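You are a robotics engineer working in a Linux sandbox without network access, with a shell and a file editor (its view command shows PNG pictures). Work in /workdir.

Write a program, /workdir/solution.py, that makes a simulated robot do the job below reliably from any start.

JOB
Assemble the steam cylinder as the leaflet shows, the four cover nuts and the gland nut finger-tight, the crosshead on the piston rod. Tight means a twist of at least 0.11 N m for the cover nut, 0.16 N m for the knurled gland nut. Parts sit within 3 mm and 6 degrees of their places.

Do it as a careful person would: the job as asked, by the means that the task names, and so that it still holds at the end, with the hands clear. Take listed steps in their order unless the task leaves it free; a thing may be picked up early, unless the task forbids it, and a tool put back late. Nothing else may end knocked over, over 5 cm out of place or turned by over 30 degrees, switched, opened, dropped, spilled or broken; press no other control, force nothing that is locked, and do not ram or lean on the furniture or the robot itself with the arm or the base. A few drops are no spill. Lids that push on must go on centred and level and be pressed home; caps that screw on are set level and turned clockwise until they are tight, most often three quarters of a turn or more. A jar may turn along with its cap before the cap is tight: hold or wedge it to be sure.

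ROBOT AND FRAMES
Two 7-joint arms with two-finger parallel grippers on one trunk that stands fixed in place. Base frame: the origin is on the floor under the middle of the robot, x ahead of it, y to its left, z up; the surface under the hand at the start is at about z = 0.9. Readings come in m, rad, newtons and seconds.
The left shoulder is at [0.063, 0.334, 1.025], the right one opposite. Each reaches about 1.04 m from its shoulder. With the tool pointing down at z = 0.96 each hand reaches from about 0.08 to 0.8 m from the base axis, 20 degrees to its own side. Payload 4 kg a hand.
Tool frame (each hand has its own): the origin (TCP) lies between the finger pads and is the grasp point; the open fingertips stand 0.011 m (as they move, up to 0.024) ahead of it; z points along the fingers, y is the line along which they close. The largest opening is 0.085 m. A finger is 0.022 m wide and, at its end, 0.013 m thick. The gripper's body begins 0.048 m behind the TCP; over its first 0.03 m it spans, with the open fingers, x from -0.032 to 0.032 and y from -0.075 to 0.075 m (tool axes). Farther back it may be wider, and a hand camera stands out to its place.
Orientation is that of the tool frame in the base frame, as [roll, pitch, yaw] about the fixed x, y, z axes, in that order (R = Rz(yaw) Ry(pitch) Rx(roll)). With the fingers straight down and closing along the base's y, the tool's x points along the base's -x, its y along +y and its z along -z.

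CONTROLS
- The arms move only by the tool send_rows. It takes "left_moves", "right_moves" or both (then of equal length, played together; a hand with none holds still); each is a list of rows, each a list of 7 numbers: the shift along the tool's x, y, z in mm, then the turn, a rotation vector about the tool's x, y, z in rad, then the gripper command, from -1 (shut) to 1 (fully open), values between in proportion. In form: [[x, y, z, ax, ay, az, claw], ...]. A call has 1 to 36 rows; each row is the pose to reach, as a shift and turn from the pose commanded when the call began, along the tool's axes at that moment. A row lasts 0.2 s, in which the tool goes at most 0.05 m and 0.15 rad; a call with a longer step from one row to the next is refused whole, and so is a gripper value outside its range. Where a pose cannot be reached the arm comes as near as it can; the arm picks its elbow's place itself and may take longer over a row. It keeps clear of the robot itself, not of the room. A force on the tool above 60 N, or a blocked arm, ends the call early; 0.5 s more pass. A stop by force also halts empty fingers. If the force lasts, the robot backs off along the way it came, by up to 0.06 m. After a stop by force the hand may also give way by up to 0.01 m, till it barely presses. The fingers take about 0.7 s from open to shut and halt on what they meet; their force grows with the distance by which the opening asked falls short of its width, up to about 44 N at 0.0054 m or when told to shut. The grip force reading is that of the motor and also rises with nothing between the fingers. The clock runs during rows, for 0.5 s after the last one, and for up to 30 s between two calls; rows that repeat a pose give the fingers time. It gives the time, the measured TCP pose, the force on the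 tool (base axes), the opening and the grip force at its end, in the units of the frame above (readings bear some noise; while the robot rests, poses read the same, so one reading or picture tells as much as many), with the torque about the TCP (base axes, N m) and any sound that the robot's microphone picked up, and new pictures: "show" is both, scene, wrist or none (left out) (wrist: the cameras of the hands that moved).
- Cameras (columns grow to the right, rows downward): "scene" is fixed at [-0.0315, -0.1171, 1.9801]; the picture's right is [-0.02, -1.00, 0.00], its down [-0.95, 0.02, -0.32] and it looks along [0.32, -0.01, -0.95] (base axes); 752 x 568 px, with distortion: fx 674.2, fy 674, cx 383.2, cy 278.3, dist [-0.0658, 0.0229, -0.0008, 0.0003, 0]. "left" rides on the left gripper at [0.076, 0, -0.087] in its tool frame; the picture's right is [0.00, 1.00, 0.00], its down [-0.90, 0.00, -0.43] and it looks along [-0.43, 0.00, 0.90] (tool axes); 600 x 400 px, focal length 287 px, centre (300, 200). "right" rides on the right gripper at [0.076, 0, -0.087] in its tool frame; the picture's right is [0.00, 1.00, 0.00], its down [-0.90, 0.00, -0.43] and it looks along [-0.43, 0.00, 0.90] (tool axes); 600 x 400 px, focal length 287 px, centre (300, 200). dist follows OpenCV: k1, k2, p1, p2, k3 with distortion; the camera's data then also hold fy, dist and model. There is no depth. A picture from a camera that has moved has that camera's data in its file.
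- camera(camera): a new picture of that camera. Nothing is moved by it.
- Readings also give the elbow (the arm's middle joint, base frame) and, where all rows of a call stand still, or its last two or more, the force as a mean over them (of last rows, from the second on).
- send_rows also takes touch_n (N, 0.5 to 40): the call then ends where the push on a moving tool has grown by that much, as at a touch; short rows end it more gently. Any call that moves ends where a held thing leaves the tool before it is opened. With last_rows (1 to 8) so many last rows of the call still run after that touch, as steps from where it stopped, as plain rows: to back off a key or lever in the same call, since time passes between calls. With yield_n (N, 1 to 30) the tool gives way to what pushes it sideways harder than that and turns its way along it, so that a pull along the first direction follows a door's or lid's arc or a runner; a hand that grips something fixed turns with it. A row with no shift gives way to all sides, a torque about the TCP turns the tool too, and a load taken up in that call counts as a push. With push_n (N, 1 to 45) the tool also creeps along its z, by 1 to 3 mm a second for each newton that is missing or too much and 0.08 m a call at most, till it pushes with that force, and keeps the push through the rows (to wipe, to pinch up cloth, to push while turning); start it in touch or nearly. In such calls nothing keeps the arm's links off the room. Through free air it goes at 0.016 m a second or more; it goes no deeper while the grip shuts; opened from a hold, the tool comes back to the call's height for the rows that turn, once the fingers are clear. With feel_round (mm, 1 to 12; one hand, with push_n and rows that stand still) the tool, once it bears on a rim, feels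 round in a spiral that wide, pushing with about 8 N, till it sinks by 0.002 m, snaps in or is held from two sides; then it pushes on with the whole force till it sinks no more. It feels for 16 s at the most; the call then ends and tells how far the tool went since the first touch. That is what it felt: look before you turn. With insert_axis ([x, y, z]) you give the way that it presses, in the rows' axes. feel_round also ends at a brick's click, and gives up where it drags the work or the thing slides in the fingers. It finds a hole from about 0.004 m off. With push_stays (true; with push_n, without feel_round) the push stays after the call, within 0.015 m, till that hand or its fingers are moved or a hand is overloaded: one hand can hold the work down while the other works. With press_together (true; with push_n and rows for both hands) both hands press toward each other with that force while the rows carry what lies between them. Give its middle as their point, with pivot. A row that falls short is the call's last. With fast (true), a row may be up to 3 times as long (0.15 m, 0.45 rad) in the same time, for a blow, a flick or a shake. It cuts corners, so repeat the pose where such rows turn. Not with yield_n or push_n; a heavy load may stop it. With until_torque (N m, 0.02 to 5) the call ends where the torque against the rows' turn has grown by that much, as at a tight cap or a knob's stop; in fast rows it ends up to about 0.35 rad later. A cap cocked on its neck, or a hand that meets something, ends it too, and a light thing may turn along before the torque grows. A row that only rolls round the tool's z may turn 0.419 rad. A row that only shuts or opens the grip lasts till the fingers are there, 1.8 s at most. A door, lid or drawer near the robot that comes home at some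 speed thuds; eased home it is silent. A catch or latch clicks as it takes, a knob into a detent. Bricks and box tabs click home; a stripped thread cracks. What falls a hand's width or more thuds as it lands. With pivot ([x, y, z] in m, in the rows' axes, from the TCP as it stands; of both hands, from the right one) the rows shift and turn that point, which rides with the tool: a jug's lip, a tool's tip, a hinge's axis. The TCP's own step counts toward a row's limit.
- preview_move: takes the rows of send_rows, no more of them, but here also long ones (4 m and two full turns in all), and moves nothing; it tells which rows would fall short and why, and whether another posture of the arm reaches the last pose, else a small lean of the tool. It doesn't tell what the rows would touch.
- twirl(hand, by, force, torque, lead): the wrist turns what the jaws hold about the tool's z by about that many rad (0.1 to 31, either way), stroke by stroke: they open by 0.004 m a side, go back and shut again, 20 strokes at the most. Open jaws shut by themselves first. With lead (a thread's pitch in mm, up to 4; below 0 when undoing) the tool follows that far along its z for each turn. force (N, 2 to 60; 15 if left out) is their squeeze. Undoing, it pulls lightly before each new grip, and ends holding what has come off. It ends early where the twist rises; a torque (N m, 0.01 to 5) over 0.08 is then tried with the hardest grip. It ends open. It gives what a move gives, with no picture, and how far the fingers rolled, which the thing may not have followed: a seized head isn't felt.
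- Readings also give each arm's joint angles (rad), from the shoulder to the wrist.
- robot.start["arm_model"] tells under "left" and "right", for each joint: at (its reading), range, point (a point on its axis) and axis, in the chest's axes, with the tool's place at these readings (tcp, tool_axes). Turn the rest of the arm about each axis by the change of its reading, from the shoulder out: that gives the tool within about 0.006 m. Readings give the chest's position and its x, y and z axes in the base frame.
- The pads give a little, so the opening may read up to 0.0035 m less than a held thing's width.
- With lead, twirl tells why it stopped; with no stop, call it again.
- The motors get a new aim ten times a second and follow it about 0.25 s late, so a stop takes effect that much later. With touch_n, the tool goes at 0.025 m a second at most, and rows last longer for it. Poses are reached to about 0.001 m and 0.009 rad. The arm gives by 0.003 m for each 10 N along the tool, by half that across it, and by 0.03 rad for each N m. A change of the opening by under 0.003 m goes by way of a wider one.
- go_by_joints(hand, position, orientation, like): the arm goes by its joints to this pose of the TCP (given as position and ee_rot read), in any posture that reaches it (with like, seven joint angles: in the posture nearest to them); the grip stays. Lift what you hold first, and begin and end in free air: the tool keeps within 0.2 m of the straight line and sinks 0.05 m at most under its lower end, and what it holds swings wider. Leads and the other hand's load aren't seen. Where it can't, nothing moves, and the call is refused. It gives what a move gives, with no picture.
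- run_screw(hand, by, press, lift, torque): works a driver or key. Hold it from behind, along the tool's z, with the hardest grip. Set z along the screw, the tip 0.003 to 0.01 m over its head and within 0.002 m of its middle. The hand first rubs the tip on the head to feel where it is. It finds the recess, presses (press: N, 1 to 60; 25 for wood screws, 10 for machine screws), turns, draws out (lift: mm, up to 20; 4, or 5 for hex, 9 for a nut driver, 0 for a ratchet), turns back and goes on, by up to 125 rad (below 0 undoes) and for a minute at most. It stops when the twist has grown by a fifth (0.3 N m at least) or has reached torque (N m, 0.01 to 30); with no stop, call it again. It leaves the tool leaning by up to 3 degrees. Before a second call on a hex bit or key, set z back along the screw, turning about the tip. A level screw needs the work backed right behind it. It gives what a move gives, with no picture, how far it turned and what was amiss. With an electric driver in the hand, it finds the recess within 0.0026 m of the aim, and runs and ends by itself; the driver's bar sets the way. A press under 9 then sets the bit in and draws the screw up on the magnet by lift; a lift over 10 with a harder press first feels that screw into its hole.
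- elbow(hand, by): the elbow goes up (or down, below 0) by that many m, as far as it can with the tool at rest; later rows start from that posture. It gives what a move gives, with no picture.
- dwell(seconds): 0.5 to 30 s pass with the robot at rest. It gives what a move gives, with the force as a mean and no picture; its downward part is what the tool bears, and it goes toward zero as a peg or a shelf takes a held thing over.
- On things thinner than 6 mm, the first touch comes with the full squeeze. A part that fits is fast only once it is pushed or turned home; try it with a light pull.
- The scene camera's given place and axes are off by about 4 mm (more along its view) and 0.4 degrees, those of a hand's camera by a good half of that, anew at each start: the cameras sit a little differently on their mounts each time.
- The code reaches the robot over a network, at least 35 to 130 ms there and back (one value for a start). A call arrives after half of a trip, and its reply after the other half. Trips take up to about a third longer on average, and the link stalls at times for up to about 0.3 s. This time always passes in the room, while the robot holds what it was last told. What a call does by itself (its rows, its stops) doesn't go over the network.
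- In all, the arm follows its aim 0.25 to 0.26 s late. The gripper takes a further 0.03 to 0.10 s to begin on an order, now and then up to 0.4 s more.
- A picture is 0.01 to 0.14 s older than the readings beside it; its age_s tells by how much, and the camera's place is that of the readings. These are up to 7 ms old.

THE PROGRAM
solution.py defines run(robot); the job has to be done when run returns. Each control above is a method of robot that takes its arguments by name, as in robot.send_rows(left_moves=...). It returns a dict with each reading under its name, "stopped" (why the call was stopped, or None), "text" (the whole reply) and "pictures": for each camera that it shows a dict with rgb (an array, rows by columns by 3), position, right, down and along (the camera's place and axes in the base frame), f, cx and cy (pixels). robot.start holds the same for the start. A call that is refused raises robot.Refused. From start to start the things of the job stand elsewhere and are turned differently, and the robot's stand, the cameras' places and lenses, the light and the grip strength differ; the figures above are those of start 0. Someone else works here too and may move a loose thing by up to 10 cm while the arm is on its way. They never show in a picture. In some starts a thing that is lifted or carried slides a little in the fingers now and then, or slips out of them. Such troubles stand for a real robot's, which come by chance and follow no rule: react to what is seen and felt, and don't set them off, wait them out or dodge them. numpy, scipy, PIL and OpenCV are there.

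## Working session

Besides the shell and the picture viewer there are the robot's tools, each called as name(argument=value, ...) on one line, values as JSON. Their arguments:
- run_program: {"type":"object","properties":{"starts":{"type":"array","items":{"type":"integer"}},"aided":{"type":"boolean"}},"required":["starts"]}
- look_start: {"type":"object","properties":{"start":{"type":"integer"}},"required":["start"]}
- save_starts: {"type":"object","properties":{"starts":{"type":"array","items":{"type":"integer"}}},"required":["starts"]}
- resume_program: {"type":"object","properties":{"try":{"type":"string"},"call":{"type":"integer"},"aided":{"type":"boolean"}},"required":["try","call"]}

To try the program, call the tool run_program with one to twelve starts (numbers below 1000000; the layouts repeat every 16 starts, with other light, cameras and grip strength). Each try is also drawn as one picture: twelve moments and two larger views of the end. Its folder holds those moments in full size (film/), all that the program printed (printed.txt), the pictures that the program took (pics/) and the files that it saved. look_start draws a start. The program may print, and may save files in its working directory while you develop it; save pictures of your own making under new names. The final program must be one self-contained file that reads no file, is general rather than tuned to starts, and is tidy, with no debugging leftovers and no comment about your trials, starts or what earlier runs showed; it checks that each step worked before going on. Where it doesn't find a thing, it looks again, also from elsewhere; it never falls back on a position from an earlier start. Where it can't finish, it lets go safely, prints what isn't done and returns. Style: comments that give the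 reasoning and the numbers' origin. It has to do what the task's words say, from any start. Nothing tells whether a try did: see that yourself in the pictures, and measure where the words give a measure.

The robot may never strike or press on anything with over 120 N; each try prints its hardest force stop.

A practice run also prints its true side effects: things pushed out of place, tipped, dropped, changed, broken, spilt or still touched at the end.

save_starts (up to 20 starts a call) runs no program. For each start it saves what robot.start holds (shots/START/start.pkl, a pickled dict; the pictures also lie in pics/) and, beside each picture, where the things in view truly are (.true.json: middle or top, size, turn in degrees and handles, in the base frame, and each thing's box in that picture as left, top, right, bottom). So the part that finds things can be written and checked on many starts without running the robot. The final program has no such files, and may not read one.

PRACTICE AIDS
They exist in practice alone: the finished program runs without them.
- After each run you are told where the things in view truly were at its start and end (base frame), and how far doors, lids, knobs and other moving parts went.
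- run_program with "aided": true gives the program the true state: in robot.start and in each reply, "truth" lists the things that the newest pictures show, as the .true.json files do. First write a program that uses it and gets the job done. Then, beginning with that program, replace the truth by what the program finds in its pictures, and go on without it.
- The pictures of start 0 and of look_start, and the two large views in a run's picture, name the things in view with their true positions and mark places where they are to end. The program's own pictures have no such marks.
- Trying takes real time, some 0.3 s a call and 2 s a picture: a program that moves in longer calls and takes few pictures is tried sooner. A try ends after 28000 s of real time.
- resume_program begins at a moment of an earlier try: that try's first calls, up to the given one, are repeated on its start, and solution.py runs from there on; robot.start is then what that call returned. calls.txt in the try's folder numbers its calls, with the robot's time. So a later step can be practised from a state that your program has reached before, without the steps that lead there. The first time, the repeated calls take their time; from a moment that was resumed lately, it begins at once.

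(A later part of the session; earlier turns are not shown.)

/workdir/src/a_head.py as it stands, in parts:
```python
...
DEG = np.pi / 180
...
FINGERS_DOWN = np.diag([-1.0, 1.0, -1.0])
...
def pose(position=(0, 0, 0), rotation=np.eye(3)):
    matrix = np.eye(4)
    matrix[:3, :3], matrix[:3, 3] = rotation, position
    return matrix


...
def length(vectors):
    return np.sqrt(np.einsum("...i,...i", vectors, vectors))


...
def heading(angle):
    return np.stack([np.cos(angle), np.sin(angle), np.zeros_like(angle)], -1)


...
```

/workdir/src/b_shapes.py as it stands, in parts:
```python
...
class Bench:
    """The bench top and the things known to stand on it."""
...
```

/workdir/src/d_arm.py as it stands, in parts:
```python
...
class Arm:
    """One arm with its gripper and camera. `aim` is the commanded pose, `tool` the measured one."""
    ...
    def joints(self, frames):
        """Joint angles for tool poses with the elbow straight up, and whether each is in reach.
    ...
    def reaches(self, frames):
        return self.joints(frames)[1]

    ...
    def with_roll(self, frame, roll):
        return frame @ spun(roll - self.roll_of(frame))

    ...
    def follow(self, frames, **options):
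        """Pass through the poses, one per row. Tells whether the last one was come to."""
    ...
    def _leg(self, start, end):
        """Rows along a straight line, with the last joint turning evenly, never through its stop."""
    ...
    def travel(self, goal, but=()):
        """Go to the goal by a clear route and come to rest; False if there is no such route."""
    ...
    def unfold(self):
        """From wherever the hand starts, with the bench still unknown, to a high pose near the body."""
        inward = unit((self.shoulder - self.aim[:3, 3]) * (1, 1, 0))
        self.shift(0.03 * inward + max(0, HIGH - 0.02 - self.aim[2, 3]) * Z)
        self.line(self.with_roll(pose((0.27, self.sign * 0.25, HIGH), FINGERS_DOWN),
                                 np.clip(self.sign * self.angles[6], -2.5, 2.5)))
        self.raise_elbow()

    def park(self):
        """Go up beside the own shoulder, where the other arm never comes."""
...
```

```bash
cd /workdir; cat > /tmp/h.py <<'E'
def run(robot):
    bench=Bench(); L,R=Arm(robot,'left',bench),Arm(robot,'right',bench); S=[]
    for A in (R,L): A.unfold()
    L.park()
    for x in (0.19,0.24,0.30):
      for roll in (1.5,-1.5):
        R.travel(R.with_roll(pose((x+.05,-0.1,1.10),FINGERS_DOWN),roll)); out=f'x {x} roll {roll}:'
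        for y in (0.0,0.08,0.14,0.2,0.25):
            g=R.with_roll(pose((x,y,1.09),FINGERS_DOWN),roll)
            if not R.reaches(g): break
            ok=R.follow(R._leg(R.aim,g)+[g]); a=R.joints(g)[0]
            el=R.shoulder + R.upper * (np.sin(a[1]) * heading(-R.sign * a[0]) + np.cos(a[1]) * Z)
            out+=f' | y{y} b{a[0]/DEG:.0f} err{length((R.tool-g)[:3,3])*1000:.0f} el{length(R.elbow-el)*1000:.0f} {R.stopped or ""}'
            if not ok: break
        print(out)
E
cat src/a_head.py src/b_shapes.py src/c_view.py src/c_wfit.py src/d_arm.py /tmp/h.py > solution.py; python3 dev/fake.py 8 2>&1 | tail -3
```

```text
x 0.24 roll -1.5: | y0.0 b61 err0 el35  | y0.08 b66 err0 el87  | y0.14 b69 err0 el145  | y0.2 b71 err0 el212  | y0.25 b73 err0 el285 
x 0.3 roll 1.5: | y0.0 b54 err0 el40  | y0.08 b60 err0 el107  | y0.14 b63 err0 el166  | y0.2 b66 err0 el237 
x 0.3 roll -1.5: | y0.0 b54 err0 el40  | y0.08 b60 err0 el107  | y0.14 b63 err0 el166  | y0.2 b66 err0 el237 
```

run_program(starts=[3], aided=true)

```text
start 3: the program ran to its end; ended at 88 s after 40 calls; force stops 0; side effects: none; picture: runs/018_start3/film.png
truly, at the start (base frame, m): piston with rod middle [0.654, 0.279, 0.972], turned 107.0 degrees; copper gasket middle [0.411, 0.36, 0.915], turned -90.0 degrees; back cover middle [0.52, 0.538, 0.922], turned 75.0 degrees; neck bush middle [0.39, 0.126, 0.904], turned 162.0 degrees; packing ring middle [0.386, 0.213, 0.904], turned -58.0 degrees; packing ring middle [0.39, 0.01, 0.912], turned -38.0 degrees; crosshead middle [0.36, -0.236, 0.927], turned -153.0 degrees; cover nut middle [0.403, -0.079, 0.912], turned -176.0 degrees; cover nut middle [0.599, 0.073, 0.904], turned -40.0 degrees; cover nut middle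 [0.476, -0.125, 0.904], turned 2.0 degrees; cover nut middle [0.501, 0.07, 0.904], turned -126.0 degrees; knurled gland nut middle [0.424, -0.198, 0.908], turned -90.0 degrees; cylinder leaflet middle [0.602, -0.18, 1.033], turned -90.0 degrees; vice jaw middle [0.311, 0.62, 0.97], slid to 0.0 (shut 0.0, open 0.08)
truly, at the end (base frame, m): piston with rod middle [0.654, 0.279, 0.972], turned 107.0 degrees; copper gasket middle [0.411, 0.36, 0.915], turned -90.0 degrees; back cover middle [0.52, 0.538, 0.922], turned 75.0 degrees; neck bush middle [0.39, 0.126, 0.904], turned 162.0 degrees; packing ring middle [0.386, 0.213, 0.904], turned -58.0 degrees; packing ring middle [0.39, 0.01, 0.912], turned -38.0 degrees; crosshead middle [0.36, -0.236, 0.927], turned -153.0 degrees; cover nut middle [0.403, -0.079, 0.912], turned -176.0 degrees; cover nut middle [0.599, 0.073, 0.904], turned -40.0 degrees; cover nut middle [0.476, -0.125, 0.904], turned 2.0 degrees; cover nut middle [0.501, 0.07, 0.904], turned -126.0 degrees; knurled gland nut middle [0.424, -0.198, 0.908], turned -90.0 degrees; vice jaw middle [0.311, 0.62, 0.97], slid to 0.0 (shut 0.0, open 0.08); vice screw bar middle [0.236, 0.62, 0.946], turned to 0.0 degrees (shut 0.0, open 200.0); left fitting bench drawer middle [0.518, 0.431, 0.777], slid to 0.0 (shut 0.0, open 0.445)
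truly, parts that move: vice jaw slides from 0 (shut) to 80 (open) mm: 0 at the start, 0 to 0 on the way, 0 at the end; vice screw bar turns from 0 (shut) to 200 (open) degrees: 0 at the start, 0 to 0 on the way, 0 at the end; second fitting bench drawer slides from 0 (shut) to 445 (open) mm: 0 at the start, 0 to 0 on the way, 0 at the end; left fitting bench drawer slides from 0 (shut) to 445 (open) mm: 0 at the start, 0 to 0 on the way, 0 at the end
x 0.19 roll 1.5: | y0.0 b68 err1 el49  | y0.08 b72 err2 el87  | y0.14 b75 err1 el100  | y0.2 b76 err1 el86  | y0.25 b77 err1 el69 
x 0.19 roll -1.5: | y0.0 b68 err1 el15  | y0.08 b72 err1 el24  | y0.14 b75 err1 el26  | y0.2 b76 err1 el30  | y0.25 b77 err0 el26 
x 0.24 roll 1.5: | y0.0 b61 err1 el12  | y0.08 b66 err1 el20  | y0.14 b69 err1 el21  | y0.2 b71 err0 el18  | y0.25 b73 err1 el9 
x 0.24 roll -1.5: | y0.0 b61 err1 el20  | y0.08 b66 err1 el26  | y0.14 b69 err0 el29  | y0.2 b71 err1 el29  | y0.25 b73 err2 el21 
x 0.3 roll 1.5: | y0.0 b54 err1 el22  | y0.08 b60 err1 el26  | y0.14 b63 err1 el31  | y0.2 b66 err2 el25 
x 0.3 roll -1.5: | y0.0 b54 err2 el17  | y0.08 b60 err1 el25  | y0.14 b63 err1 el31  | y0.2 b66 err1 el23
```

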